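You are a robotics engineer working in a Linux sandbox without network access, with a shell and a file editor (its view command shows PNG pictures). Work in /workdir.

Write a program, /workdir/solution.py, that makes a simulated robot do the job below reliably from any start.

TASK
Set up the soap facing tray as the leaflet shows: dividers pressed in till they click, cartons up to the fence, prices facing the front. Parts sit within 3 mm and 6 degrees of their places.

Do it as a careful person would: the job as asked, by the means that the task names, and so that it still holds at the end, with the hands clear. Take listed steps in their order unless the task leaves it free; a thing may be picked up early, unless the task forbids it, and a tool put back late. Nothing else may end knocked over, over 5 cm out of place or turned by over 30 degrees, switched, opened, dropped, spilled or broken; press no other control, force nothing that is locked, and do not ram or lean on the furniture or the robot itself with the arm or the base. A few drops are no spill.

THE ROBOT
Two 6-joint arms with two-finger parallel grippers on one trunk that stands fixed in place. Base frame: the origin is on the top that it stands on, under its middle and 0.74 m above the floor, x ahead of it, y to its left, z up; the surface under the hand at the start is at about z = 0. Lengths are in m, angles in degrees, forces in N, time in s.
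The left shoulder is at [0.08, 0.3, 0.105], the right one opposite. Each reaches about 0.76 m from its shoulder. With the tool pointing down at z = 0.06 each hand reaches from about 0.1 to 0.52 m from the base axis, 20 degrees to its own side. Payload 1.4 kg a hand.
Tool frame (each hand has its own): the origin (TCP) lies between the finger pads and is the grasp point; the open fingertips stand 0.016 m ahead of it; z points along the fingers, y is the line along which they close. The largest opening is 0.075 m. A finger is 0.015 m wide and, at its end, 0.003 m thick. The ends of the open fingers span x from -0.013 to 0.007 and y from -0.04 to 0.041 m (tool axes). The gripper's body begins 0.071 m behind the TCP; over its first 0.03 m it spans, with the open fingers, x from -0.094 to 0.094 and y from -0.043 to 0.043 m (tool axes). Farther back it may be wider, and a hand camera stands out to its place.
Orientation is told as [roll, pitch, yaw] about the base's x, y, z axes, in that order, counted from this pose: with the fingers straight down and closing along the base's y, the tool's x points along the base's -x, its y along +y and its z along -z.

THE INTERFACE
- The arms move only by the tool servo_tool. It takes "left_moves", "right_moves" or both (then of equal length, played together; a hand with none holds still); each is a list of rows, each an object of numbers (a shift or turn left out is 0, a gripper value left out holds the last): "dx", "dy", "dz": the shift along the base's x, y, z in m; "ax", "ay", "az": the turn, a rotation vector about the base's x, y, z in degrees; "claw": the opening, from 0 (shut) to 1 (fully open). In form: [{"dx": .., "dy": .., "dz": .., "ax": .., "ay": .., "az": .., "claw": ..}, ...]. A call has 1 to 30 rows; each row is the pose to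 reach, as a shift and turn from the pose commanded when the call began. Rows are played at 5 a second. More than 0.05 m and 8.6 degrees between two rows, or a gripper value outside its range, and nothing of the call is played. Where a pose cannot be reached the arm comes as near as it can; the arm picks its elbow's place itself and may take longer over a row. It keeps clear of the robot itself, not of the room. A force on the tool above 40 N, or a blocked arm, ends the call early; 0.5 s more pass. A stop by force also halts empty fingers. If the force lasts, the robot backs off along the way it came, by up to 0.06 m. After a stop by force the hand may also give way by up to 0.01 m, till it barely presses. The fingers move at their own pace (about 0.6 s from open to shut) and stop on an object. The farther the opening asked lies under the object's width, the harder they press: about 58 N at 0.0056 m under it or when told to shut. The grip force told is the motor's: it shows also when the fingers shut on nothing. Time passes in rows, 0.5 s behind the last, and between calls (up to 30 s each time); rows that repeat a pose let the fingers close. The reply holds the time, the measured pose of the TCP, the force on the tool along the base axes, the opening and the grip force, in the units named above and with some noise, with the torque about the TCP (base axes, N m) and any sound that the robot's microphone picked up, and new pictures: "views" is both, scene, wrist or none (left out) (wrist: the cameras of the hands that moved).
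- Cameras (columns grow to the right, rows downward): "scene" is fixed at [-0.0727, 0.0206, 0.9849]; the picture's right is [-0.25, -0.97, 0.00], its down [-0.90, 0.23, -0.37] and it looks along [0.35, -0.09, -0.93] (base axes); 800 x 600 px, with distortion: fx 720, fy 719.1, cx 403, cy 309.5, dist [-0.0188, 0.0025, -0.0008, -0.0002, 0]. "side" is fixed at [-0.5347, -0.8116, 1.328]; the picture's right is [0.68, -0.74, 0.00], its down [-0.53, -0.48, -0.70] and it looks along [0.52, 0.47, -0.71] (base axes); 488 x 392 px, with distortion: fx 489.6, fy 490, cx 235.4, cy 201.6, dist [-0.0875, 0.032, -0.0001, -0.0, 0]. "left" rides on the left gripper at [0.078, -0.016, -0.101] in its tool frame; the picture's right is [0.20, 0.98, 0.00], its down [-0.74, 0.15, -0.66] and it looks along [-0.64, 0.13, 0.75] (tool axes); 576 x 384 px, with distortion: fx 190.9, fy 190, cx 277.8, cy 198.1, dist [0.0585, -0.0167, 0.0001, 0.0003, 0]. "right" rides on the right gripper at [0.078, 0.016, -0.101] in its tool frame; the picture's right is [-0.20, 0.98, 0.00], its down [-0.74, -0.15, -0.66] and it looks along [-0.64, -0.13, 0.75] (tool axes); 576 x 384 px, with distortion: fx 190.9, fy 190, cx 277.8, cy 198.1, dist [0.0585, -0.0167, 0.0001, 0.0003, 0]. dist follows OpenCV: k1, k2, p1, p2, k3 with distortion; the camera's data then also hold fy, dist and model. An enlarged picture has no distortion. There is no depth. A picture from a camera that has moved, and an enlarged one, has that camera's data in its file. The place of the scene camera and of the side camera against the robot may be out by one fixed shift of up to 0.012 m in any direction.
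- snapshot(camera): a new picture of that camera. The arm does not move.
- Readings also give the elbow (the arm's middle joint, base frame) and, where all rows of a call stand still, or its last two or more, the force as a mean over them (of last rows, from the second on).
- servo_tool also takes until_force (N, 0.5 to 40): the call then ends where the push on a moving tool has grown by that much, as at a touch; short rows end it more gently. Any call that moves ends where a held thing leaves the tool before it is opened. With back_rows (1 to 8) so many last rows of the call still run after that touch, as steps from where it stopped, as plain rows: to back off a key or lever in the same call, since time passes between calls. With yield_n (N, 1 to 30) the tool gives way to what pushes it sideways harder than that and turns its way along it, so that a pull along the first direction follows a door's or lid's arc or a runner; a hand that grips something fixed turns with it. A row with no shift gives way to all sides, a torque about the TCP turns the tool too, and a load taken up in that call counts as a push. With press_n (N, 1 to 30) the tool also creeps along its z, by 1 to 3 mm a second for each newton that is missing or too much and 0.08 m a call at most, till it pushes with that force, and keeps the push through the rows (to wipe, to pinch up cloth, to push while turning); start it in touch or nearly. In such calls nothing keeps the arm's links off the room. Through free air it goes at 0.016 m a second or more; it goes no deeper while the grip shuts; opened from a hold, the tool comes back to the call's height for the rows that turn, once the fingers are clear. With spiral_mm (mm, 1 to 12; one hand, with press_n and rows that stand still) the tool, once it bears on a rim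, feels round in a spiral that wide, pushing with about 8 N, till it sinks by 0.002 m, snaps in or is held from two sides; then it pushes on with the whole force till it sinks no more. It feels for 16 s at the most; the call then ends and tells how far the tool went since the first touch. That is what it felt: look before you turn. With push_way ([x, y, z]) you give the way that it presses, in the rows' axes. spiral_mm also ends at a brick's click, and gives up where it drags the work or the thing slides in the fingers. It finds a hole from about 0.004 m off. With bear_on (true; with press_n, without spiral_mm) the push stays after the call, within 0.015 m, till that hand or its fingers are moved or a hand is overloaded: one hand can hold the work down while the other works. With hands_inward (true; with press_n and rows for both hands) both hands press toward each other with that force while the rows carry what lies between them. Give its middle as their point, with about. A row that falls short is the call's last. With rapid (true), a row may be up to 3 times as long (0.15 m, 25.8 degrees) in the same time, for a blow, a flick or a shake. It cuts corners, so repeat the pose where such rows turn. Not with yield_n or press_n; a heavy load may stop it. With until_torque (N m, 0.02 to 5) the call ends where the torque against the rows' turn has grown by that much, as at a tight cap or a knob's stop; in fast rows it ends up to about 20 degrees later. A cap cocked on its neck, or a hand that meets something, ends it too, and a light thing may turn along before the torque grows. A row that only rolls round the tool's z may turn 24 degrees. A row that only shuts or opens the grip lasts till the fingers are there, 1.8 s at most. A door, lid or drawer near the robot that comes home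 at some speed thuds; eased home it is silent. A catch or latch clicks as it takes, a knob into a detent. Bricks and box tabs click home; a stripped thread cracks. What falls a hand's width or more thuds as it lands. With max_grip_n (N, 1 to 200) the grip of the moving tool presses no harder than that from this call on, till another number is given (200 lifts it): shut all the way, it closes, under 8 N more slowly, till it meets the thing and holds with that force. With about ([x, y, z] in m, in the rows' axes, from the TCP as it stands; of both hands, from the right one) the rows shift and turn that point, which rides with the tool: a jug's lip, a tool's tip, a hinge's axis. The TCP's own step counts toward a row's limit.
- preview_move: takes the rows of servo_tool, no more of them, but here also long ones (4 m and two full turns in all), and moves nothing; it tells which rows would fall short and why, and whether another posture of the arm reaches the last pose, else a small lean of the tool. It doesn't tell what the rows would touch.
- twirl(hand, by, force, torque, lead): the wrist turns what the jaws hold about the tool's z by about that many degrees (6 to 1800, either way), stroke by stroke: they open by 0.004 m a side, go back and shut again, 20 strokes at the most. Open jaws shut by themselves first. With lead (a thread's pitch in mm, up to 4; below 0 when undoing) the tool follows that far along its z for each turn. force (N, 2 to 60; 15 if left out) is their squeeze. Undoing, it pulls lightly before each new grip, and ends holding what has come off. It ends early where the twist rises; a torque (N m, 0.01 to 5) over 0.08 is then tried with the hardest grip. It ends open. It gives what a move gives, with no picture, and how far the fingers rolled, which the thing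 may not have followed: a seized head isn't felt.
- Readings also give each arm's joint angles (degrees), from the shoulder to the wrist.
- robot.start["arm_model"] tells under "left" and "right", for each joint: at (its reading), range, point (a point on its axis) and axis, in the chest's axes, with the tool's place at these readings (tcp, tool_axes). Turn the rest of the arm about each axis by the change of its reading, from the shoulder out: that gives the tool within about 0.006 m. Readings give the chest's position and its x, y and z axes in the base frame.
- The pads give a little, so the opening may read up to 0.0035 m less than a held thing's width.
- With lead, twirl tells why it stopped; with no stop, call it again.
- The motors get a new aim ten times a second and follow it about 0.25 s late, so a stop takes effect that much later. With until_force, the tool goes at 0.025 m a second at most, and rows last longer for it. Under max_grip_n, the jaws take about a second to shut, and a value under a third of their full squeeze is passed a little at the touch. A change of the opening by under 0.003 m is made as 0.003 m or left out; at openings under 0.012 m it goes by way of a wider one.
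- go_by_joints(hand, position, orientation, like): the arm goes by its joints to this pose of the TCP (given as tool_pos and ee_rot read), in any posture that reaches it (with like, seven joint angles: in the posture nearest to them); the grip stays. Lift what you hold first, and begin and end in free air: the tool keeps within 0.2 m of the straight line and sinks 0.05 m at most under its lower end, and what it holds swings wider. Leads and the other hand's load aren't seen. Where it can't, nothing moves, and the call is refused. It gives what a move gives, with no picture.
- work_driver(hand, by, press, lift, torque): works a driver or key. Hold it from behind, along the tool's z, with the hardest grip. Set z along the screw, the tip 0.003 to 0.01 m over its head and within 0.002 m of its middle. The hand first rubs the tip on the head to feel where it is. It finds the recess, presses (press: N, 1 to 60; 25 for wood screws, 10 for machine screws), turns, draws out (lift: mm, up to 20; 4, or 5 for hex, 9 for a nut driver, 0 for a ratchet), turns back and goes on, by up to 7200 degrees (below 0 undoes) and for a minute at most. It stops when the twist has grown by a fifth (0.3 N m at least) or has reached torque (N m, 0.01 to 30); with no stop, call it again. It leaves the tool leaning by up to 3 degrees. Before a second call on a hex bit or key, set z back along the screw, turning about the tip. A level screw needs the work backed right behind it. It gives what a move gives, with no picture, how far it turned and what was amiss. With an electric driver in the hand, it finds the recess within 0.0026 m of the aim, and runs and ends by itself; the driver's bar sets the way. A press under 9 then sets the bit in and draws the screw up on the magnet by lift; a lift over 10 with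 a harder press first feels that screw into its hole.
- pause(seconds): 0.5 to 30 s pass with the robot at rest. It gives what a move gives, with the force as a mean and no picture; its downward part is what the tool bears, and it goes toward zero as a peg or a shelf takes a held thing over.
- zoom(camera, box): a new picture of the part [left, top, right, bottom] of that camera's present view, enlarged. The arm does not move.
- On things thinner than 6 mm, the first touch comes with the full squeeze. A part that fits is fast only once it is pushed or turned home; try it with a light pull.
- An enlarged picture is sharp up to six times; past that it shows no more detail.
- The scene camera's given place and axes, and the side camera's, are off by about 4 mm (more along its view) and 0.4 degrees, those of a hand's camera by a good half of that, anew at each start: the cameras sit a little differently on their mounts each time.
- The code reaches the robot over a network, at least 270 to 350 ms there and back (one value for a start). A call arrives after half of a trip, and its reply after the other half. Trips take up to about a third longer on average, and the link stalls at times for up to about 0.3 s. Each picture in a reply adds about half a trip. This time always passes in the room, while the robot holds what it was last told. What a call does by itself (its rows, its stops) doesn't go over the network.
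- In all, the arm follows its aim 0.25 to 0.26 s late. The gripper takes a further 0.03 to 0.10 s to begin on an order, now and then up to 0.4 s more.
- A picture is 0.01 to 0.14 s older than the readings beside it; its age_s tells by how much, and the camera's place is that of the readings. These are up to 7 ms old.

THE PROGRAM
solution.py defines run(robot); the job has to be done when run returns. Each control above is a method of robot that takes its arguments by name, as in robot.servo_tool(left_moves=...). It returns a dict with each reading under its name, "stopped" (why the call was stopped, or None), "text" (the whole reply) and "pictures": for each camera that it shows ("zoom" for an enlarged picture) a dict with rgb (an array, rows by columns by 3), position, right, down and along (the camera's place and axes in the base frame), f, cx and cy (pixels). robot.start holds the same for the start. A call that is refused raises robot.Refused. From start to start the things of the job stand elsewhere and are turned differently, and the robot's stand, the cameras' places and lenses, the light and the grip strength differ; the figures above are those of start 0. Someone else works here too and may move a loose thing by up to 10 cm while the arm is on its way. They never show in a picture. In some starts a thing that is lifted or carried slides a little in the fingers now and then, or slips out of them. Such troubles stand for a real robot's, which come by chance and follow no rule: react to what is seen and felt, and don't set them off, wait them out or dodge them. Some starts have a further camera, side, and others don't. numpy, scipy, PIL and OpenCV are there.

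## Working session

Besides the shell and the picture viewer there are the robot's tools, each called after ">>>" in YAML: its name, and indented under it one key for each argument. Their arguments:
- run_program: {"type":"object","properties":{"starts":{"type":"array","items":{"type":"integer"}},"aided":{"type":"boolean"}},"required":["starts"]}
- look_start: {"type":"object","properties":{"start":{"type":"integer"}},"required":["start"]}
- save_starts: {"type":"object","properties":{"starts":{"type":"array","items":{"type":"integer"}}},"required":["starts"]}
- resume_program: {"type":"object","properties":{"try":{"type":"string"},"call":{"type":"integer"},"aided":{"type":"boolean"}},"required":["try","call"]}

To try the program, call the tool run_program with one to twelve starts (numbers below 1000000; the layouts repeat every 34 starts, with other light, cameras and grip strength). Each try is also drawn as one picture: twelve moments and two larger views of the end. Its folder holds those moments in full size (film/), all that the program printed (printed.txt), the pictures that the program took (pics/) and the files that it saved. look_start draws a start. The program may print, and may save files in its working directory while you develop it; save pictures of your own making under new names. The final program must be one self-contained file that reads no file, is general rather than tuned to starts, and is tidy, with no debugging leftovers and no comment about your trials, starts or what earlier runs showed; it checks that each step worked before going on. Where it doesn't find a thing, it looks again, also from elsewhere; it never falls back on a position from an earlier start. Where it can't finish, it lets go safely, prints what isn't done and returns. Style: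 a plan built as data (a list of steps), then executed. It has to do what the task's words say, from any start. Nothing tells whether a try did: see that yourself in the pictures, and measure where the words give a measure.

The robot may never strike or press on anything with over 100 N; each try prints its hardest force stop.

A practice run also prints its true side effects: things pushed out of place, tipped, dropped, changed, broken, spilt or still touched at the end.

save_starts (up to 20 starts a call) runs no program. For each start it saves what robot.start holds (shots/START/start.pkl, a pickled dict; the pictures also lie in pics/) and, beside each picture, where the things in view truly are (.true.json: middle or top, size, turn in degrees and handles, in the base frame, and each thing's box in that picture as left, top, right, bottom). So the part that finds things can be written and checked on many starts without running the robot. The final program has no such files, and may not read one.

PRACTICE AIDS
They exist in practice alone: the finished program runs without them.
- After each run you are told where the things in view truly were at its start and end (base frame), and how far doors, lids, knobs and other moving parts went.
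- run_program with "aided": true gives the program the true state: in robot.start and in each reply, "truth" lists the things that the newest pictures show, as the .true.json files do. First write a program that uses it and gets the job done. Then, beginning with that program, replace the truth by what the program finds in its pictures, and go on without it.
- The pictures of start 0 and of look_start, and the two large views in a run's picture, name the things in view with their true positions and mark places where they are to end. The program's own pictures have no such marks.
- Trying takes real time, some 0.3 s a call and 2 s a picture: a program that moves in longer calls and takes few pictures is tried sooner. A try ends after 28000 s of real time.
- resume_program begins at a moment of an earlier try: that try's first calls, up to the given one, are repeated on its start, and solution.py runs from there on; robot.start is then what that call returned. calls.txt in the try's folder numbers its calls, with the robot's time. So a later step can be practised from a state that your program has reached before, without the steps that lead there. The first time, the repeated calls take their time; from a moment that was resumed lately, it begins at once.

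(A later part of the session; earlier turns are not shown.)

```bash
cd /workdir; cat src/i_plan.py src/j_job0.py
```

```text
# ---------------------------------------------------------------- choosing grasps

# Ways to hold a part, in its own axes: the box that is held (mm), the way the fingers close, the way they come in
# (and whether also from the other side), how deep they reach (mm), the places across (mm), and a price.
PLATE, BAR = ((-2, -46, -23), (2, 46, 23)), ((-120, -2, -12.5), (120, 2, 12.5))
PADDLE, LIP = ((-21, 52, -19.3), (21, 57, 27)), ((-13, -57, -27), (13, -50, -16.7))
BLOCK, CLIP = ((-25, -15, -36), (25, 15, 36)), ((-24, -5.2, -15.25), (24, 5.2, 15.25))
HOLDS = {
    "divider": [(PLATE, X, -Z, False, 25, (0, -24, 24), 0), (PLATE, X, Y, True, 24, (0,), 0.5), (PLATE, Z, X, True, 3.7, (0, -22, 22), 0.5)],
    "fence": [(BAR, Y, Z, True, 14, (0, -12, 12, -60, 60), 0), (BAR, Z, Y, True, 3.7, (0, -50, 50), 0.5)],
    "sled": [(PADDLE, X, -Z, False, 22, (0,), 0), (PADDLE, Y, -Z, False, 22, (0,), 0.2), (PADDLE, Y, X, True, 22, (6,), 0.5),
             (PADDLE, X, Y, True, 4.5, (0, 10), 1), (LIP, X, -Z, False, 9.5, (0,), 2.5)],
    "carton": [(BLOCK, X, Z, True, 24, (0,), 0), (BLOCK, Y, Z, True, 24, (0,), 0.1),
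               (BLOCK, X, Y, True, 22, (0, -18, 18), 0.2), (BLOCK, Y, X, True, 24, (0, -18, 18), 0.2)],
    "ticket": [(CLIP, X, Y, True, 8.8, (0, -6, 6), 0), (CLIP, Y, -Z, False, 14, (0,), 0), (CLIP, X, -Z, False, 14, (0,), 0.4),
               (CLIP, Z, Y, True, 8.8, (0, -12, 12), 0.4)]}
FINGER_OUTLINE = np.array([[5.5, 0, 16], [-6, 0, 16], [-26, 0, -8]]) * MM

# The turns that leave a part looking the same, and the ways in which it can be set down on the table.
ALIKE = {"divider": HALF_TURNS[:1], "fence": HALF_TURNS, "carton": HALF_TURNS[:1], "sled": [], "ticket": []}
STABLE = {"divider": [], "fence": [], "carton": [UPRIGHT], "sled": [UPRIGHT], "ticket": [ON_BACK]}
NO_ROUTE = np.inf, None


@lru_cache(maxsize=None)
def grasps(kind, eager):
    """All grasps of a kind of part: the tool's pose in its frame, the width held, the depth and the price.

    Eager ones also lie all along the part, and reach less deep."""
    found = []
    for span, close, inward, either, deep, usual, price in HOLDS[kind]:
        lo, hi = np.array(span) * MM
        across = np.abs(cross(close, inward))
        spare = (hi - lo) @ across / 2 / MM - 8
        holds = [(deep, place, price + 0.008 * abs(place)) for place in usual]
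        holds += [(depth, place, price + 1 + 0.008 * abs(place)) for depth in {deep, min(deep, 9)} if eager
                  for place in np.linspace(-spare, spare, 2 * min(4, round(spare / 13)) + 1) * (spare > 6.5)]
        ways, leans = (inward, -inward)[:1 + either], np.arange(-50, 51, 10) * DEG
        for way, (depth, place, cost), lean, y in product(ways, holds, leans, (close, -close)):
            z = rot(close * lean) @ way
            R = np.array([cross(y, z), y, z]).T
            sunk = depth * MM - (FINGER_OUTLINE @ R.T @ way).max()
            aside = place * MM + (z @ across) / (z @ way) * (sunk - depth * MM / 2)
            at = (lo + hi) / 2 + way * (sunk - (hi - lo) / 2) + across * aside
            found.append((frame(R, at), (hi - lo) @ close, depth * MM, cost))
    return found


class Leg:
    """One hand's share in moving a part: its grasp, how it takes the part, and where it brings it."""

    def __init__(self, arm, part, tool, width, depth):
        self.arm, self.part, self.tool, self.width, self.depth = arm, part, tool, width, depth
        self.gap = self.rise_in = self.rise_out = self.to = self.holder = None
        self.is_last = self.in_place = False


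def opened(width, gap):
    return float(np.clip(width + 2 * gap, 0.012, Arm.FULL))


def cheapest(*routes):
    return min(routes, key=lambda route: route[0], default=NO_ROUTE)


def is_near(part, seat):
    """Whether a part stands in its seat but for a small shift or turn. A sled may be anywhere along its lane."""
    d = gap(UPRIGHT, inv(seat) @ part.pose)
    along, up = (0.25, 0.3) if part.kind == "sled" else (1, 1)
    return norm(d[:2] * (1, along)) < 0.012 and abs(d[2]) * up < 0.002 and norm(d[3:]) < 10 * DEG


def is_pinned(part, things):
    """Whether this is a sled that the fence lies across."""
    bars = [inv(part.pose) @ t.pose for t in things if t.kind == "fence" and part.kind == "sled"]
    spots = [apply(bar, X * along) for bar in bars for along in np.linspace(-0.12, 0.12, 13)]
    return any(abs(x) < 0.013 and abs(y) < 0.055 and -0.024 < z < 0 for x, y, z in spots)


class Planner:
    """Finds how to get a part to its goal: in one hand, from hand to hand, or by way of a place to set it down.

    A route is a price and the legs to go next. An eager planner also takes a part where there is hardly room for
    that, and tries every grasp for a way out from there."""

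    GAPS, RELEASE = (0.009, 0.0055, 0.0028), 0.0035

    def __init__(self, arms, things, clutter, tried, part, goal, eager=False):
        self.arms, self.clutter, self.tried, self.part, self.eager = arms, clutter, tried, part, eager
        self.things = [t for t in things if t is not part]
        held = [(inv(arm.grip), arm.leg.width, arm.leg.depth, 0) for arm in arms if arm.load is part]
        self.tools, self.widths, self.depths, self.prices = map(np.array, zip(*grasps(part.kind, eager), *held))
        self.goals = [goal] + [goal @ T for T in ALIKE[part.kind]]
        self.held, self.pinned = bool(held), not held and is_pinned(part, things)
        self.in_place = not held and (self.pinned or not part.astray) and any(is_near(part, g) for g in self.goals)
        self.rise_in, self.rise_out = (0.04, 0.04) if self.in_place else (self.rise(part.pose), self.rise(goal))

    def variant(self, part, goal, without=()):
        return Planner(self.arms, [t for t in self.things if t not in without], self.clutter, self.tried, part, goal)

    def rise(self, pose):
        """How far the part has to go straight up from a pose to be clear of its neighbours."""
        heights = np.arange(0.03, 0.121, 0.006)
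        tight = clearances(placed(lifted(pose, heights), part_skin(self.part.name)), self.things, 0.015).min(1) < 0.0135
        return heights[min(np.flatnonzero(tight).max(initial=-1) + 1, len(heights) - 1)]

    def stand(self, arm, pose, rise, gap, among=True):
        """The price of each grasp for coming straight down on the part at a pose; infinite where it cannot be done."""
        prices, tools = np.full(len(self.tools), np.inf), pose @ self.tools
        eager = self.eager and pose is self.part.pose
        some = np.flatnonzero((tools[:, 2, 2] < -np.cos(56 * DEG)) & (np.abs(tools[:, 2, 1]) < (0.75 if eager else 0.42)) & among)
        if not len(some):
            return prices
        path = lifted(tools[some], np.linspace(0, rise, 4))
        ends, margin = arm.joints(path[:, ::3])
        margin = np.minimum(margin, ends[..., 2] - arm.chain.least[2] - (0 if eager else 10 * DEG)).min(1)
        for width in set(self.widths[some]):
            alike = (self.widths[some] == width) & (margin > 2.5 * DEG)
            points, need = hand_skin(arm.sign, round(opened(width, gap) / MM))
            own = slack(path[alike], points, need, [Thing(self.part.name, pose)], 0.006, False).min(1, initial=1)
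            room = slack(path[alike], points, need, self.things + FIXTURES, 0.006).min(1, initial=1)
            room = np.min([room, np.where((some[alike] == len(self.tools) - 1) & self.held, 1, own),
                           own_room(arm, ends[alike], points[points[:, 2] < -0.04]).min(1, initial=1) / 4], axis=0)
            lean = np.arccos(np.clip(-tools[some[alike], 2, 2], -1, 1))
            price = (0.3 * (lean / (30 * DEG)) ** 2 + 1.5 * np.exp(-margin[alike] / (5 * DEG)) + 1.5 * np.exp(-room.clip(0) / (1.5 * MM)) - room.clip(max=0) / MM
                     + self.clutter.price(placed(path[alike, 0], points[::5])))
            prices[some[alike]] = np.where(room > (-2.5 if eager else -0.3) * MM, price, np.inf)
        return prices

    def failed(self, arm, pose):
        """What each grasp costs more for being like one that has failed this hand at that place."""
        extra = np.zeros(len(self.tools))
        for other, kind, tool in self.tried:
            if other is arm and kind == self.part.kind:
                off = pose @ self.tools - tool
                extra += 1.2 * np.exp(-np.abs(off[:, :3, :3]).sum((1, 2)) ** 2 - (off[:, :3, 3] ** 2).sum(1) / 0.03 ** 2)
        return extra

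    def hidden(self, arm, pose):
        """What each grasp costs more for putting the hand's camera so low that the other cartons hide this one."""
        sight = unit(pose[:3, :3] @ self.tools[:, :3, :3] @ arm.mount[:3, 3])
        return 9 * (0.35 - sight[:, 2]).clip(0) * (self.part.kind == "carton")

    @cached_property
    def takes(self):
        """For each arm, gap and grasp: the price of taking the part where it is."""
        if self.held:
            prices = np.where(np.arange(len(self.tools)) == len(self.tools) - 1, 0, np.inf)[None]
            return {arm: prices + (0 if arm.load is self.part else np.inf) for arm in self.arms}
        takes = {arm: np.array([self.stand(arm, self.part.pose, self.rise_in, gap) + 0.5 * k for k, gap in enumerate(self.GAPS[:2 + self.eager])])
                 + self.prices + self.failed(arm, self.part.pose) for arm in self.arms}
        for arm, prices in takes.items() if self.eager else ():
            for number in np.flatnonzero(prices.min(0) < np.inf):
                prices[:, number] += 0 if self.can_start(self.leg(arm, number)) else np.inf
        return takes

    @cached_property
    def puts(self):
        """For each arm, goal and grasp: the price of putting the part there."""
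        return {arm: np.array([self.stand(arm, goal, self.rise_out, self.RELEASE) + self.failed(arm, goal) + self.hidden(arm, goal)
                               + (np.inf if self.in_place and not is_near(self.part, goal) else 0) for goal in self.goals])
                for arm in self.arms}

    def leg(self, arm, number):
        return Leg(arm, self.part, self.tools[number], self.widths[number], self.depths[number])

    def first_leg(self, arm, number):
        leg = self.leg(arm, number)
        leg.gap, leg.rise_in = self.GAPS[self.takes[arm][:, number].argmin()], self.rise_in
        return leg

    def has_way_out(self, leg, pose, rise):
        """Whether the hand can get up from over the part at this pose, without the part and with it."""
        q = leg.arm.joints(moved(pose @ leg.tool, Z * rise))[0]
        movers = (Mover(leg.arm, self.things + [Thing(self.part.name, pose)], opened(leg.width, self.RELEASE)),
                  Mover(leg.arm, self.things, leg.width, self.part, inv(leg.tool)))
        return all(mover.raised(q) is not None for mover in movers[:2 - self.in_place])

    def can_start(self, leg):
        return self.held or (self.in_place or not self.pinned) and self.has_way_out(leg, self.part.pose, self.rise_in)

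    def ends_at_goal(self, leg, number):
        leg.to, leg.rise_out = self.goals[self.puts[leg.arm][:, number].argmin()], self.rise_out
        leg.holder, leg.is_last = next(t for t in self.things if t.name == "tray"), True
        return self.has_way_out(leg, leg.to, leg.rise_out)

    @cached_property
    def direct(self):
        options = sorted((price, k, number) for k, arm in enumerate(self.arms)
                         for number, price in enumerate(self.takes[arm].min(0) + self.puts[arm].min(0)) if price < np.inf)
        for price, k, number in options[:8]:
            leg = self.first_leg(self.arms[k], number)
            leg.in_place = self.in_place
            if self.can_start(leg) and self.ends_at_goal(leg, number):
                return price, [leg]
        return NO_ROUTE

    # -- by way of a place to set the part down

    def free_poses(self, rests, towards):
        """Ways to set the part on the table with room round it: for each turn, the best few places well apart."""
        spots = np.mgrid[0.13:0.52:0.015, -0.45:0.46:0.015, 0:1].reshape(3, -1).T
        room = np.minimum(clearances(spots + 0.004 * Z, self.things + FIXTURES, 0.05), self.clutter.distance(spots))
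        spots, poses = spots[room > 0.026], []
        for rest, yaw in product(resting(self.part.name, *rests) if len(spots) else (), np.arange(0, 360, 30) * DEG):
            pose = turn(Z, yaw) @ rest
            points = spots[:, None] + apply(pose, part_skin(self.part.name)[::3]) * (1, 1, 0) + 0.004 * Z
            room = np.minimum(clearances(points, self.things + FIXTURES, 0.04), self.clutter.distance(points)).min(1)
            worth = np.where(room > 0.014, room - 0.08 * np.linalg.norm(spots[:, :2] - towards, axis=1), -np.inf)
            for _ in range(5):
                if worth.max() > -np.inf:
                    poses.append(moved(pose, spots[worth.argmax()]))
                    worth[np.linalg.norm(spots - spots[worth.argmax()], axis=1) < 0.09] = -np.inf
        return poses

    def free_slots(self):
        """The poses that the part can have in empty slots, each with its holder."""
        slots = empty_slots(self.part.name, self.things + [self.part, Thing(self.part.name, self.goals[0])])
        return [(pose @ T, holder) for pose, holder in slots for T in [UPRIGHT] + ALIKE[self.part.kind]]

    def set_downs(self, places):
        """For each place that a hand can bring the part to: the price and the leg."""
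        takes, routes = [self.takes[arm].min(0) for arm in self.arms], []
        for pose, holder in places:
            prices = np.array([p + self.failed(arm, pose) + self.stand(arm, pose, 0.036, self.RELEASE, p < p.min() + 1.5)
                               for arm, p in zip(self.arms, takes)])
            if prices.min() < np.inf:
                k, number = np.unravel_index(prices.argmin(), prices.shape)
                leg = self.first_leg(self.arms[k], number)
                leg.to, leg.holder = pose, holder
                routes.append((prices.min() + 1.5, [leg]))
        return routes

    def can_set_down(self, leg):
        leg.rise_out = self.rise(leg.to)
        return self.can_start(leg) and self.has_way_out(leg, leg.to, leg.rise_out)

    @cached_property
    def stations(self):
        poses = self.free_poses(STABLE[self.part.kind], (0.28, self.goals[0][1, 3] / 2))
        return self.set_downs([(pose, None) for pose in poses] + self.free_slots())

    def by_station(self, then):
        """Sets the part down, so that it can go on from there "direct" or "hand_to_hand"."""
        def outlook(pose):
            puts = [self.puts[arm].min(0) for arm in self.arms]
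            if then == "direct":
                return min((p + self.prices + self.stand(arm, pose, 0.036, self.GAPS[0], p < p.min() + 0.8)).min() for arm, p in zip(self.arms, puts))
            return min((self.prices + self.stand(arm, pose, 0.036, self.GAPS[0], (self.prices < 0.01) & (p.min() < np.inf))).min() + p.min()
                       for arm, p in zip(self.arms, puts[::-1]))

        best = NO_ROUTE
        options = sorted((price + outlook(legs[0].to), k) for k, (price, legs) in enumerate(self.stations))
        for hope, k in options[:8]:
            price, legs = self.stations[k]
            if hope + (0.3 if then == "direct" else 2.5) < best[0] and self.can_set_down(legs[0]):
                onward = self.variant(Thing(self.part.name, legs[0].to), self.goals[0])
                best = cheapest(best, (price + getattr(onward, then)[0], legs))
        return best

    def aside(self, rests, avoid=()):
        """Sets the part down anywhere that is well away from some places."""
        places = [(pose, None) for pose in self.free_poses(rests, self.part.place[:2])] + self.free_slots()
        routes = self.set_downs([(pose, holder) for pose, holder in places if all(norm(pose[:2, 3] - p[:2]) > 0.15 for p in avoid)])
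        return next((route for route in sorted(routes, key=lambda route: route[0])[:12] if self.can_set_down(route[1][0])), NO_ROUTE)

    def put_away(self):
        """Frees the hand: sets its load down as it usually rests or, failing that, on a side that it can stand on."""
        route = self.aside(STABLE[self.part.kind])
        return route if route[1] else self.aside(SIX_SIDES)

    # -- from hand to hand

    def pair_room(self, giver, a, taker, b):
        """The least room between the two hands, while one comes in and the other backs off."""
        steps = np.array([shift(0, 0, -d) for d in (0, 0.012, 0.025, 0.045)])
        giving, taking = (round(opened(self.widths[k], 0.006) / MM) for k in (a, b))
        rooms = [slack(self.tools[k] @ steps, *hand_skin(arm.sign, opening), [Thing("hand", self.tools[j], hand_shape(other.sign, span))], 0.012, False)
                 for arm, k, opening, other, j, span in ((taker, b, taking, giver, a, round(self.widths[a] / MM)),
                                                         (giver, a, giving, taker, b, round(self.widths[b] / MM)))]
        return np.min(rooms)

    def meeting(self, giving, taking):
        """The part's pose in the air at which both hands hold it most easily, and its price."""
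        rng, best = np.random.default_rng(0), None
        for spread in (None, 0.25, 0.1):
            if spread is None:
                poses = np.tile(np.eye(4), (5000, 1, 1))
                poses[:, :3, :3] = Rotation.from_quat(rng.normal(size=(5000, 4))).as_matrix()
                poses[:, :3, 3] = rng.uniform((0.2, -0.15, 0.11), (0.4, 0.15, 0.22), (5000, 3))
            else:
                poses = np.array([moved(pose, rng.normal(size=6) * spread * (0.1, 0.1, 0.1, 1, 1, 1)) for pose in best for _ in range(100)] + list(best))
            prices = 5 * np.abs(poses[:, 2, 3] - 0.13)
            for leg in (giving, taking):
                q, margin = leg.arm.joints(np.stack([poses @ leg.tool, poses @ leg.tool @ shift(0, 0, -0.05)]))
                margin = margin.min(0)
                cramped = np.exp(-(margin - 6 * DEG).clip(-0.5) / (8 * DEG))
                prices += cramped + 0.2 * (q[0, :, 4] - np.pi / 2) ** 2 + 0.15 * q[0, :, 3] ** 2
            order = np.argsort(prices)[:25]
            poses, prices = poses[order], prices[order]
            for leg in (giving, taking):
                tools = poses @ leg.tool
                mover = Mover(leg.arm, self.things, leg.width, self.part, inv(leg.tool))
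                low = placed(tools, mover.points)[..., 2].min(1)
                prices += 60 * (mover.HIGH - low).clip(0) + 200 * (mover.WIDE - mover.room(leg.arm.joints(tools)[0]))
            best = poses[np.argsort(prices)[:5]]
        giver = giving.arm.body(giving.arm.joints(best[0] @ giving.tool)[0], giving.width)
        q, margin = taking.arm.joints(best[0] @ taking.tool @ shift(0, 0, -0.05))
        apart = Mover(taking.arm, giver, taking.width).room(q[None])[0]
        return best[0], prices.min() if apart > 0.008 and margin > 3 * DEG else np.inf

    @cached_property
    def hand_to_hand(self):
        options = []
        for giver, taker in (self.arms, self.arms[::-1]):
            takes, puts = self.takes[giver].min(0), self.puts[taker].min(0) + self.prices
            pairs = sorted((takes[a] + puts[b], a, b) for a in np.argsort(takes)[:60] for b in np.argsort(puts)[:60]
                           if takes[a] + puts[b] < np.inf and self.tools[a, :3, 2] @ self.tools[b, :3, 2] < np.cos(65 * DEG))
            for price, a, b in pairs[:120]:
                room = self.pair_room(giver, a, taker, b)
                if room > 0:
                    options.append((price + 2 * np.exp(-room / (3 * MM)) + 1.5, len(options), giver, a, taker, b))
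        best, failures = NO_ROUTE, {}
        for price, _, giver, a, taker, b in sorted(options):
            kin = (giver, *np.sign(np.rint(self.tools[[a, b], :3, 1])).ravel())
            if price + 0.5 > best[0] or failures.get(kin, 0) >= 3:
                continue
            failures[kin] = failures.get(kin, 0) + 1
            giving, taking = self.first_leg(giver, a), self.leg(taker, b)
            giving.to, extra = self.meeting(giving, taking)
            if price + extra < best[0] and extra < 4 and self.can_start(giving) and self.ends_at_goal(taking, b):
                best = price + extra, [giving, taking]
        return best

    # -- the choice

    def best(self):
        """The simplest route that is good enough, or else the cheapest."""
        best = self.direct
        for other, enough in ((lambda: self.by_station("direct"), 3.5), (lambda: self.hand_to_hand, 4.5),
                              (lambda: self.by_station("hand_to_hand"), 6.5)):
            if best[0] > enough and not self.in_place:
                best = cheapest(best, other())
        return best

    def make_room(self, loose):
        """Moves a loose neighbour that keeps the hands from the part."""
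        near = sorted((t for t in loose if t in self.things and norm(t.place - self.part.place) < 0.15), key=lambda t: norm(t.place - self.part.place))
        for count in (1, 2, 3):
            options = []
            for group in combinations(near[:4], count):
                freed = self.variant(self.part, self.goals[0], group)
                options.append((min(prices.min() for prices in freed.takes.values()), len(options), freed, group))
            for hope, _, freed, group in sorted(options)[:2]:
                price = freed.best()[0] if hope < 2 else np.inf
                for thing in group if price < np.inf else ():
                    around = Planner(self.arms, self.things + [self.part], self.clutter, self.tried, thing, moved(thing.pose, Z))
                    extra, legs = around.aside(STABLE[thing.kind], [self.part.place])
                    if legs:
                        return price + count * extra, legs
        return NO_ROUTE

    def route(self, loose):
        best = self.best()
        if best[0] > 6.5 and not self.held and not self.eager:
            best = cheapest(best, self.make_room(loose))
        return self.put_away() if best[0] == np.inf and self.held else best

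# ---------------------------------------------------------------- the plan

# The leaflet's steps in their order. Each lists its parts, with the place of each one's middle on the tray (mm).
PLAN = [
    [("divider", (x, 3.4, 33)) for x in SOCKETS],
    [("sled", (x, -21, 37)) for x in LANES.values()],
    [("fence", (0, FENCE_Y, 27.5))],
    [(f"{paint} ticket", (x, FENCE_Y, 40)) for paint, x in LANES.items()],
    [(f"{paint} carton", (x, -27.8, 50)) for paint, x in LANES.items()],
    [(f"{paint} carton", (x, 3.2, 50)) for paint, x in LANES.items()]]
```

```bash
cd /workdir; cat src/k_rig.py src/m_job.py
```

```text
# ---------------------------------------------------------------- seeing and getting about

class Rig:
    """The two arms and the cameras, with what they know of the table."""

    GRIP_DOUBT = np.array([1.1 * MM, 0.4 * MM, 0.9 * MM, 0.4 * DEG, 0.9 * DEG, 0.4 * DEG])
    SLIP_DOUBT = np.array([4 * MM, 0.3 * MM, 4 * MM, 0.3 * DEG, 6 * DEG, 0.3 * DEG])

    def __init__(self, robot):
        self.robot, self.world, self.clutter, self.clicked = robot, World(), Clutter(), False
        self.visits = Counter()
        self.arms = [Arm(self.call, robot.start, side) for side in ("left", "right")]
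        self.scene = Camera(self.call, "scene", robot.start["pictures"]["scene"], lambda view: self.eye.pose)
        self.eye = Thing("eye", self.scene.whole.given, FIXTURES[0].shape)

    def call(self, name, **arguments):
        try:
            reply = getattr(self.robot, name)(**arguments)
        except self.robot.Refused as refusal:
            raise Trouble(f"{name} was refused: {refusal}") from refusal
        logcall(name, arguments, reply)  #DBG
        self.clicked |= any(sound in reply["text"].partition("heard:")[2] for sound in ("snap", "click"))
        for arm in self.arms:
            arm.read(reply)
        return reply

    @property
    def tray(self):
        return self.world.named("tray")[0]

    def other(self, arm):
        return self.arms[arm is self.arms[0]]

    def bodies(self):
        """The robot's own parts as things. Loads are brought to where their hands are."""
        for arm in self.arms:
            if arm.load:
                arm.load.pose = arm.pose @ arm.grip
        return [thing for arm in self.arms for thing in arm.body()]

    # -- moving

    def mover(self, arm, opening=None):
        self.bodies()
        things = [t for t in self.world.things if t is not arm.load] + self.other(arm).body()
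        return Mover(arm, things, max(arm.opening, opening or 0), arm.load, arm.grip)

    def swing(self, arm, q, opening=None):
        if np.abs(q - arm.q).max() > 1.5 * DEG or opening is not None:
            arm.follow(np.linspace(arm.q, q, 12), opening=opening)

    def rise(self, arm):
        """Takes the hand up to where it can travel; out of a tight place, by stages."""
        for _ in range(4):
            mover = self.mover(arm)
            q = mover.raised(arm.q, spare=3.5 * MM)
            if q is not None:
                break
            self.swing(arm, mover.way_out(arm.q))
        else:
            raise Trouble(f"the {arm.side} hand finds no way up")
        self.swing(arm, q)
        if not arm.in_step:
            arm.jump(q)

    def back_off(self, arm):
        """Takes a hand straight out of a tight place: upwards or, if it is empty, along its fingers."""
        mover, options = self.mover(arm), []
        for way in [Z] + [-arm.pose[:3, 2]] * (arm.load is None):
            poses = np.array([moved(arm.pose, way * d) for d in np.arange(0, 0.091, 0.01)])
            q, margin = arm.joints(poses)
            room = mover.room(q[:1 + np.cumprod(margin[1:] > -DEG).sum()])
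            last = min([*np.flatnonzero(room > 0.008), len(room) - 1])
            options.append((room[:last + 1].min() + min(room[last], 0.008) + 0.001 * way[2], last, poses[last]))
        _, last, pose = max(options, key=lambda option: option[0])
        if last:
            arm.line(pose, free=False)

    def travel(self, arm, q, opening=None):
        """Goes up and across to a high posture."""
        self.rise(arm)
        for posture in self.mover(arm, opening).way(arm.q, q):
            self.swing(arm, posture, opening)

    def come_over(self, arm, T, opening=None):
        """Travels to high above a pose."""
        q, margin = arm.joints(T)
        q = self.mover(arm, opening).raised(q, spare=3.5 * MM) if margin > 0 else None
        if q is None:
            raise Trouble(f"the {arm.side} hand cannot come over its goal")
        self.travel(arm, q, opening)

    def come_down(self, arm, T):
        q, margin = arm.joints(T)
        if margin < -DEG or not self.mover(arm).is_clear(arm.q, q, spare=4 * MM):
            raise Trouble(f"the {arm.side} hand has no free way down")
        self.swing(arm, q)

    def rest_posture(self, arm):
        """Out of the scene camera's way; but a load stays over the table."""
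        foot, swing = arm.chain.points[0] * (1, 1, 0), (30 if arm.load else 105) * DEG * arm.sign
        return arm.chain.solve(shift(*foot) @ turn(Z, swing) @ frame(rot(-30 * DEG * Y) @ TOOL_DOWN, (0.25, 0, 0.25)))

    def park(self, arm):
        if not arm.parked:
            self.travel(arm, self.rest_posture(arm))
            arm.parked = True

    # -- the hand cameras

    def look(self, arm, target=None, doubt=None, zoom=2.2, enough=0.4):
        """Learns from a hand picture where the hand and its load are; and the target, if its place has a doubt.

        Tells whether the picture shows enough of the edges of the load and the target."""
        save_case(self, arm, target, doubt, zoom)  #DBG
        cover, grip = arm.offset.expect(arm.q), arm.grip
        self.bodies()
        held, targets = [arm.load] * bool(arm.load), [target] * bool(target)
        spots = corners_of(held + targets)
        near = np.linalg.norm(spots - arm.pose[:3, 3], axis=1)
        spots = spots[near < near.min() + 0.11]
        view = arm.camera.close_up(np.vstack([spots + d for d in (-0.008, 0.008)]), zoom, anew=True)
        arm.grip = arm.first_grip
        hand = self.bodies()[2 * self.arms.index(arm)]
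        things = self.world.things + [hand] + self.other(arm).body()
        marks = [t for t in self.world.things if t not in (*held, target, self.other(arm).load) and t.name != "leaflet"
                 and view.inside(view.project(t.corners)[0]).mean() > (0.1 if t.name == "tray" else 0.3)]
        marks = sorted(marks, key=lambda t: (t.name != "tray", norm(t.place - hand.place)))[:4]
        freedoms = [flat_freedom([t], t.doubt, t.doubt / norm(t.shape.hi[:2]), 0.3 * MM) for t in marks if t.name != "tray"]
        freedoms += [Freedom(targets, shift(*target.place), doubt)] if doubt is not None else []
        freedoms += [Freedom(held, hand.pose, self.SLIP_DOUBT if arm.unsure else self.GRIP_DOUBT)] if held else []
        freedoms += [Freedom([view, hand] + held, shift(*hand.place), cover)]
        fit = Fit([view], things, marks + targets + held, freedoms, tries=10, hops=25 * (np.trace(cover[:3, :3]) > 0.01 ** 2))
        shares = [self.check_rest(t, view, [other for other in things if other is not t], fit.share(t)) for t in targets]
        shares += [self.check_grip(t, view, things, hand, grip, fit.share(t)) for t in held]
        loglook(self, arm, view, things, fit, min(shares) > enough)  #DBG
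        if min(shares) <= enough:
            fit.undo()
            arm.grip = grip
            return False
        for t in marks:
            t.pose = fit.before.get(t, t.pose)
        if doubt is not None:
            target.doubt = min(target.doubt, 0.8 * MM)
        arm.offset.learn(hand.pose, fit.doubt(freedoms[-1]))
        if held:
            arm.grip = inv(hand.pose) @ arm.load.pose
        return True

    def check_rest(self, part, view, around, share):
        """Lets a part that lies on the table lean on something if that fits clearly better.

        Gives the share of its edges that show."""
        if part.astray:
            return best_fit(view, around, part, ASTRAY_DOUBT)
        if share < 0.8 and is_on_table(part):
            leans = [Thing(part.name, moved(part.pose, np.r_[3 * MM * Z, rot(Z * way * DEG) @ X * 15 * DEG])) for way in range(0, 360, 60)]
            shares = []
            for lean in leans:
                for _ in range(2):
                    fit = Fit([view], around + [lean], [lean], [Freedom([lean], shift(*lean.place), ASTRAY_DOUBT)], 6)
                shares.append(fit.share(lean))
            best = leans[np.argmax(shares)].pose
            trace('   leans?', round(share, 2), np.round(shares, 2), np.round(gap(part.pose, best) * (1e3, 1e3, 1e3, 57, 57, 57), 1))  #DBG
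            if max(shares) > max(share + 0.15, 0.7) and norm(gap(part.pose, best)[3:5]) > 6 * DEG:
                part.pose, part.astray = best, True
                return max(shares)
        return share

    def check_grip(self, load, view, things, hand, grip, share):
        """Lets a load lie otherwise between the pads if that fits clearly better.

        Gives the share of its edges that show."""
        fitted, pinch = load.pose, hand.pose @ shift(*PADS.mean(0))
        swung = [pinch @ turn(Y, angle * DEG) @ inv(pinch) @ fitted for angle in (-15, 15, -30, 30) if share <= 0.5]
        options = []
        for k, pose in enumerate([hand.pose @ grip] + swung):
            load.pose = pose
            for _ in range(1 + bool(k)):
                fit = Fit([view], things, [load], [Freedom([load], hand.pose, self.SLIP_DOUBT)], tries=12)
            held = clearances(apply(hand.pose, PADS), [load], 0.01).min() < 2.5 * MM
            options.append((fit.share(load) * held - 0.04 * bool(k), k, load.pose))
        best, _, pose = max(options)
        trace('   slip?', round(share, 2), np.round([o[0] for o in options], 2), np.round(gap(UPRIGHT, inv(fitted) @ pose) * (1e3, 1e3, 1e3, 57, 57, 57), 1))  #DBG
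        slid = best > max(share + 0.15, 0.55)
        trace('SLID') if slid else 0  #DBG
        load.pose = pose if slid else fitted
        return best if slid else share

    def must_see(self, arm, target=None, doubt=None):
        """Looks, and once more with a wider view and wider doubts if it has to.

        A hand that keeps failing may have lost its bearings."""
        seen = self.look(arm, target, doubt) or self.look(arm, target, None if doubt is None else 10 * doubt, zoom=1.4)
        arm.blanks = 0 if seen else arm.blanks + 1
        if arm.blanks >= 2:
            arm.offset.cover = np.diag(Offset.SPREAD ** 2)
        if not seen:
            self.world.suspects.add(target)
            names = " and the ".join(t.name for t in (arm.load, target) if t)
            raise Trouble(f"the {arm.side} camera does not show the {names} as expected")

    def fit_mount(self, arm, views):
        """Finds how the camera sits on the hand, from the outline of the open fingers."""
        fingers = Thing("fingers", shift(0, 0, 1), Shape([s for side in SIDES for s in finger_solids(side, arm.opening, 0)]))
        for view in views:
            view.pose = fingers.pose @ arm.given_mount
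        fit = Fit(views, [fingers], [fingers], [Freedom(views, views[0].pose, [2 * MM] * 3 + [0.25 * DEG] * 3)], tries=10)
        trace('mount', arm.side, round(fit.share(fingers), 2), np.round(gap(arm.given_mount, inv(fingers.pose) @ views[0].pose) * 1000, 1))  #DBG
        if fit.share(fingers) > 0.3:
            arm.mount = inv(fingers.pose) @ views[0].pose

    # -- the scene camera

    def level(self):
        """Finds the scene camera's height and tilt from the sizes that known things have in its pictures."""
        views = [view for _, _, view in self.scene.kept]
        things = [t for t in self.world.things if t.name != "leaflet"]
        freedoms = [flat_freedom([t], 0.004, 0.01) for t in things]
        tilt = Freedom(views + [self.eye], shift(*self.tray.place), (0, 0, 0.012, 0.5 * DEG, 0.5 * DEG, 0))
        for _ in range(2):
            Fit(views, self.world.things + self.bodies(), things, freedoms + [tilt], pitch=8, reach=5)
            trace('level', np.round(tilt.change * 1000, 1))  #DBG
            freedoms = [flat_freedom([t], 0.004, 0.01) for t in things]
            tilt = Freedom(views + [self.eye], shift(*self.tray.place), (0, 0, 0.006, 0.3 * DEG, 0.3 * DEG, 0))
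        self.world.fit_leaflet(self.scene, self.bodies())

    def survey(self):
        """With the arms out of the way: checks the things' places, and searches for those that have none."""
        view, bodies = self.scene.shot(), self.bodies()
        self.world.review(self.scene, view, bodies, [arm.load for arm in self.arms])
        if not self.world.is_complete():
            survey = self.world.search(self.scene, view, bodies)
            self.world.note_backdrop(survey)
            self.clutter = Clutter(survey)

    def sight_along(self, arm):
        """Finds where along its length the fence is held. The hand's camera looks along it and cannot tell that."""
        fence, around = arm.load, [t for t in self.world.things if t is not arm.load] + self.bodies()
        view = self.scene.close_up(corners_of([fence, self.tray]), anew=True)
        across = Freedom([fence], fence.pose, (0, MM, 0.5 * MM, 0, 0.3 * DEG, 0.5 * DEG))
        fit = Fit([view], around + [fence], [fence, self.tray], [across, Freedom([view], shift(*self.tray.place), (MM, MM, 0, 0, 0, 0.2 * DEG))], 10)
        thought = fence.pose
        if align_ends(view, around, fence):
            arm.grip, arm.first_grip = (grip @ inv(thought) @ fence.pose for grip in (arm.grip, arm.first_grip))
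        trace('along', round(fit.share(fence), 2), round(fit.share(self.tray), 2), np.round((inv(thought) @ fence.pose)[:3, 3] * 1000, 1))  #DBG
        fit.undo()

    def lookout(self, arm, place, lean, roll):
        """The posture with the hand high over a place, or as near to it as it can come."""
        out = (place - arm.chain.points[0]) * (1, 1, 0)
        place = place - unit(out) * max(0, norm(out) - 0.4)
        turned = turn(Z, heading(out)) @ turn(Y, -lean * DEG) @ turn(Z, roll * DEG) @ frame(TOOL_DOWN)
        return arm.joints(shift(*place) @ turned)[0]

    def search_below(self, arm):
        known = list(self.world.things)
        self.world.search(arm.camera, arm.camera.shot().from_above(), self.bodies())
        for thing in set(self.world.things) - set(known):
            thing.doubt = 5 * MM

    def look_for(self, name, count=1):
        """Goes from lookout to lookout until so many things of this name have been found; to each twice at the most.

        It begins near the thing's last place. The scene camera looks first: it now sees what the parked arm hid."""
        last = next((t.place for t in self.world.forgotten[::-1] if t.name == name), np.array([0.15, 0, 0]))
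        while len(self.world.named(name)) < count:
            posts = [(arm, self.lookout(arm, np.array([x, y * arm.sign, 0.2]), 18, roll * arm.sign)) for (x, y, roll), arm in product(LOOKOUTS, self.arms)]
            sights = [apply(arm.offset.pose(q) @ arm.mount, 0.3 * Z) for arm, q in posts]
            k = int(np.argmin([self.visits[name, k] + 0.5 * norm(sight - last) for k, sight in enumerate(sights)]))
            if self.visits[name, k] >= 2:
                raise Trouble(f"the {name} is nowhere in sight")
            self.visits[name, k] += 1
            arm, q = posts[k]
            self.park(self.other(arm))
            self.travel(arm, q, None if arm.load else Arm.FULL)
            self.world.search(self.scene, self.scene.shot(), self.bodies())
            if len(self.world.named(name)) < count:
                self.search_below(arm)

    def begin(self):
        """Clears the view, finds the things, and lets each hand camera find its bearings on the tray."""
        for arm in self.arms:
            arm.jump(arm.chain.solve(moved(arm.pose, (-0.04, 0, 0.09, 0, -25 * DEG, 0))))
            self.fit_mount(arm, [arm.camera.close_up(apply(arm.pose, FINGERTIPS), anew=True)])
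            self.swing(arm, self.rest_posture(arm))
            arm.parked = True
        self.survey()
        self.look_for("tray")
        self.level()
        for arm in self.arms:
            self.park(self.other(arm))
            for ahead, aside, height, lean, roll in BEARINGS:
                self.travel(arm, self.lookout(arm, self.tray.place + (ahead, aside * arm.sign, height), lean, roll), Arm.FULL)
                self.look(arm, self.tray, zoom=1.3, enough=0.7)


# Where a hand goes to search the table (x, y, roll), and to see the tray (its offsets from the tray, lean, roll).
LOOKOUTS = [(0.35, 0.4, 0), (0.33, 0.15, 0), (0.33, 0.3, 90), (0.33, 0.3, -90), (0.22, 0.1, -100), (0.24, 0.42, 100)]
BEARINGS = [(-0.06, 0.03, 0.2, 25, 0), (-0.05, 0.07, 0.16, 20, 40), (-0.03, 0, 0.15, 25, -35)]
PADS = np.array([[x, 0, z] for x, z in ((-5, 15), (5, 15), (0, 8), (-10, 0), (5, 0))]) * MM
FINGERTIPS = np.array([[x, y, z] for x, z in ((6, 18), (-50, -32), (8, -32)) for y in (-52, 52)]) * MM

# ---------------------------------------------------------------- the job

class Job(Hands):
    """Works through a plan. Whether a step is done is judged anew from what the cameras show after every move."""

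    TRIES, REFITS, TOLERANCE = 18, 9, 3 * MM

    def __init__(self, robot):
        super().__init__(robot)
        self.steps, self.done, self.aims, self.tries, self.refits = [], {}, {}, Counter(), Counter()

    def seat(self, step):
        return self.tray.pose @ shift(*np.array(step[1]) * MM)

    def occupant(self, step):
        """The part that stands at the step's place, well or badly."""
        seat = self.seat(step)
        near = [t for t in self.world.named(step[0]) if norm(t.place[:2] - seat[:2, 3]) < 0.015 or is_near(t, seat)]
        return near[0] if near else None

    def misfit(self, step):
        """How far the step's part is off its place; infinite if it is not in its seat."""
        part = self.occupant(step) if self.world.named("tray") else None
        if part is None or part.astray or any(arm.load is part for arm in self.arms):
            return np.inf
        if part.kind == "divider" and self.world.is_fast(part):
            return 0.0
        seats = [self.seat(step) @ T for T in [UPRIGHT] + ALIKE[part.kind]]
        off = min((strays(part, seat) for seat in seats if is_near(part, seat)), default=np.inf)
        is_loose = part.kind == "divider" or part.kind == "sled" and off_guides("sled", part.pose, seats[0]) > 3.5 * MM
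        return max(off, 0.01) if is_loose else off

    def is_done(self, step):
        """A part has to come well within its tolerance, less so with each refit. Once there, it may drift a little."""
        limit = max(min(1.4 + 0.2 * self.refits[step], 2.5), 2.0 * self.done.get(step, False)) * MM
        self.done[step] = self.misfit(step) < limit
        return self.done[step]

    def check_seating(self, step):
        """A part that has just been put in, but does not show where its guides would hold it, must be sitting on them.

        A sled that has one edge on a guide leans."""
        part = self.occupant(step) if self.misfit(step) < np.inf and not self.done.get(step) else None
        if part is None or self.world.is_fast(part):
            return
        level = part.pose
        if part.kind == "sled":
            lean = Freedom([part], level @ shift(0, 0, part.shape.lo[2]), (MM, MM, 0, 0, 6 * DEG, DEG))
            Fit([self.scene.close_up(part.corners)], self.world.things + self.bodies(), [part], [lean], 8)
            trace('lean', np.round(lean.change * (1e3, 1e3, 1e3, 57, 57, 57), 1), round(off_guides(part.kind, part.pose, self.seat(step)) * 1000, 1))  #DBG
        if off_guides(part.kind, part.pose, self.seat(step)) > 2.6 * MM:
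            trace('ON GUIDES', part.name, off_guides(part.kind, part.pose, self.seat(step)))  #DBG
            part.astray, part.doubt = True, 3 * MM
        else:
            part.pose = level

    def correct_aim(self, step):
        """Where a refit has left a part off its place, the next one aims the other way."""
        if self.misfit(step) < np.inf:
            part = self.occupant(step)
            off = (inv(self.seat(step)) @ part.pose)[:3, 3] * HANDLING[part.kind].loose
            self.aims[step] = np.clip(self.aims.get(step, 0) - 0.6 * off, -2 * MM, 2 * MM)

    def goal(self, step):
        """Where to bring the step's part."""
        return self.seat(step) @ shift(*self.aims.get(step, np.zeros(3)) * (self.misfit(step) < np.inf))

    def next_step(self):
        """The first step that is not done, leaving out those whose part is in its seat and cannot be bettered."""
        return next((step for step in self.steps if not self.is_done(step)
                     and (self.misfit(step) == np.inf or self.refits[step] < self.REFITS)), None)

    def blockers(self, step):
        """The parts of later steps that stand in this step's lane, where its part has to come down."""
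        later = [other for other in self.steps[self.steps.index(step) + 1:] if other[0] == step[0] and other[1][0] == step[1][0]]
        return [self.occupant(other) for other in later if self.misfit(other) < np.inf and self.misfit(step) == np.inf]

    def is_underfoot(self, part, step):
        """Whether a part lies so near the step's place that it could not be lifted past what goes there."""
        way = placed(lifted(part.pose, np.arange(0, 0.03, 0.005)), part_skin(part.name))
        return is_on_table(part) and clearances(way, [Thing(step[0], self.seat(step))], 0.01).min() < 5 * MM

    def loads(self):
        return [arm.load for arm in self.arms if arm.load]

    def planner(self, part, goal, eager=False):
        return Planner(self.arms, self.world.things, self.clutter, self.tried, part, goal, eager)

    def route(self, step):
        """The legs that bring the step nearer to being done.

        What has fallen on the tray or lies underfoot goes first, then what blocks the lane. With no route, the parts
        are looked at anew."""
        self.look_for("tray")
        blockers = self.blockers(step)
        settled = [self.occupant(other) for other in self.steps if other != step and self.misfit(other) < 0.01 and self.occupant(other) not in blockers]
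        self.look_for(step[0], 1 + sum(part.name == step[0] for part in settled))
        loose = [t for t in self.world.things if t.kind in HOLDS and t not in settled]
        wanted = [t for t in blockers or loose if t.name == step[0] and self.occupant(step) in (None, t)]
        urgent = [t for t in loose if t in self.world.fallen() or self.is_underfoot(t, step)]
        parts = self.loads() or urgent + [t for t in blockers or wanted if t not in urgent]
        planners = [self.planner(part, self.goal(step), eager) for part in parts for eager in (False, True)]
        for planner in sorted(planners, key=lambda p: (p.part not in urgent, p.eager, p.eager or p.direct[0], norm(p.part.place - self.seat(step)[:3, 3]))):
            _, legs = planner.route(loose) if planner.part in wanted else planner.put_away()
            if legs:
                trace('route', round(_, 1), legs[0].part.name, np.round(legs[0].part.place, 3), [(leg.arm.side, np.round(leg.tool[:3, 1:], 2).T.tolist()) for leg in legs], 'last' if legs[-1].is_last else np.round(legs[-1].to[:3, 3], 3), 'in place' * legs[0].in_place, 'EAGER' * planner.eager)  #DBG
                return legs
        self.world.suspects.update(parts)
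        for part in (part for part in parts if part.astray):
            self.world.forget(part)
        raise Trouble(f"no hand can bring the {step[0]} to its place")

    def regroup(self):
        """Clears the view and looks at the table."""
        for _ in range(3):
            try:
                self.withdraw()
                return self.survey()
            except Trouble as trouble:
                trace('TROUBLE', trouble)  #DBG
                print(f"While drawing back: {trouble}.")
        raise Trouble("the hands cannot get clear")

    def farthest_first(self, stage):
        """Of parts that are alike, the one with the longest way goes first: it has the choice, and empty slots to rest
        in."""
        parts = self.world.named(stage[0][0])
        if not parts or any(step[0] != stage[0][0] for step in stage):
            return stage
        return sorted(stage, key=lambda step: -sum(norm(t.place - self.seat(step)[:3, 3]) for t in parts))

    def attempt(self, step):
        """Makes one move towards a step, and looks at what has come of it."""
        refitted = False
        try:
            legs = self.route(step)
            self.go(legs)
            refitted = legs[0].in_place
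        except Trouble as trouble:
            trace('TROUBLE', trouble)  #DBG
            print(f"At the {step[0]}: {trouble}.")
        self.regroup()
        self.check_seating(step)
        if refitted:
            self.correct_aim(step)

    def work_through(self, plan):
        self.regroup()
        for stage in plan:
            self.steps += self.farthest_first(stage)
            while step := self.next_step():
                self.tries[step] += 1
                self.refits[step] += self.misfit(step) < np.inf
                trace('=====', step, self.tries[step], round(_tm.time() - _T0))  #DBG
                save_state(self)  #DBG
                if self.tries[step] > self.TRIES:
                    raise Trouble(f"the {step[0]} cannot be brought to its place")
                self.attempt(step)

    def finish(self):
        """Sets down whatever is still held, and takes the hands clear."""
        for _ in range(3):
            try:
                self.withdraw()
                for part in self.loads():
                    _, legs = self.planner(part, part.pose).put_away()
                    if legs:
                        self.go(legs)
                        self.withdraw()
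                return
            except Trouble as trouble:
                print(f"While finishing: {trouble}.")


def run(robot):
    job = Job(robot)
    try:
        job.begin()
        job.work_through(PLAN)
    except Trouble as trouble:
        print(f"Giving up: {trouble}.")
    job.finish()
    for step in (step for stage in PLAN for step in stage if job.misfit(step) > Job.TOLERANCE):
        print(f"Not done: the {step[0]} at {step[1]} mm on the tray.")
```

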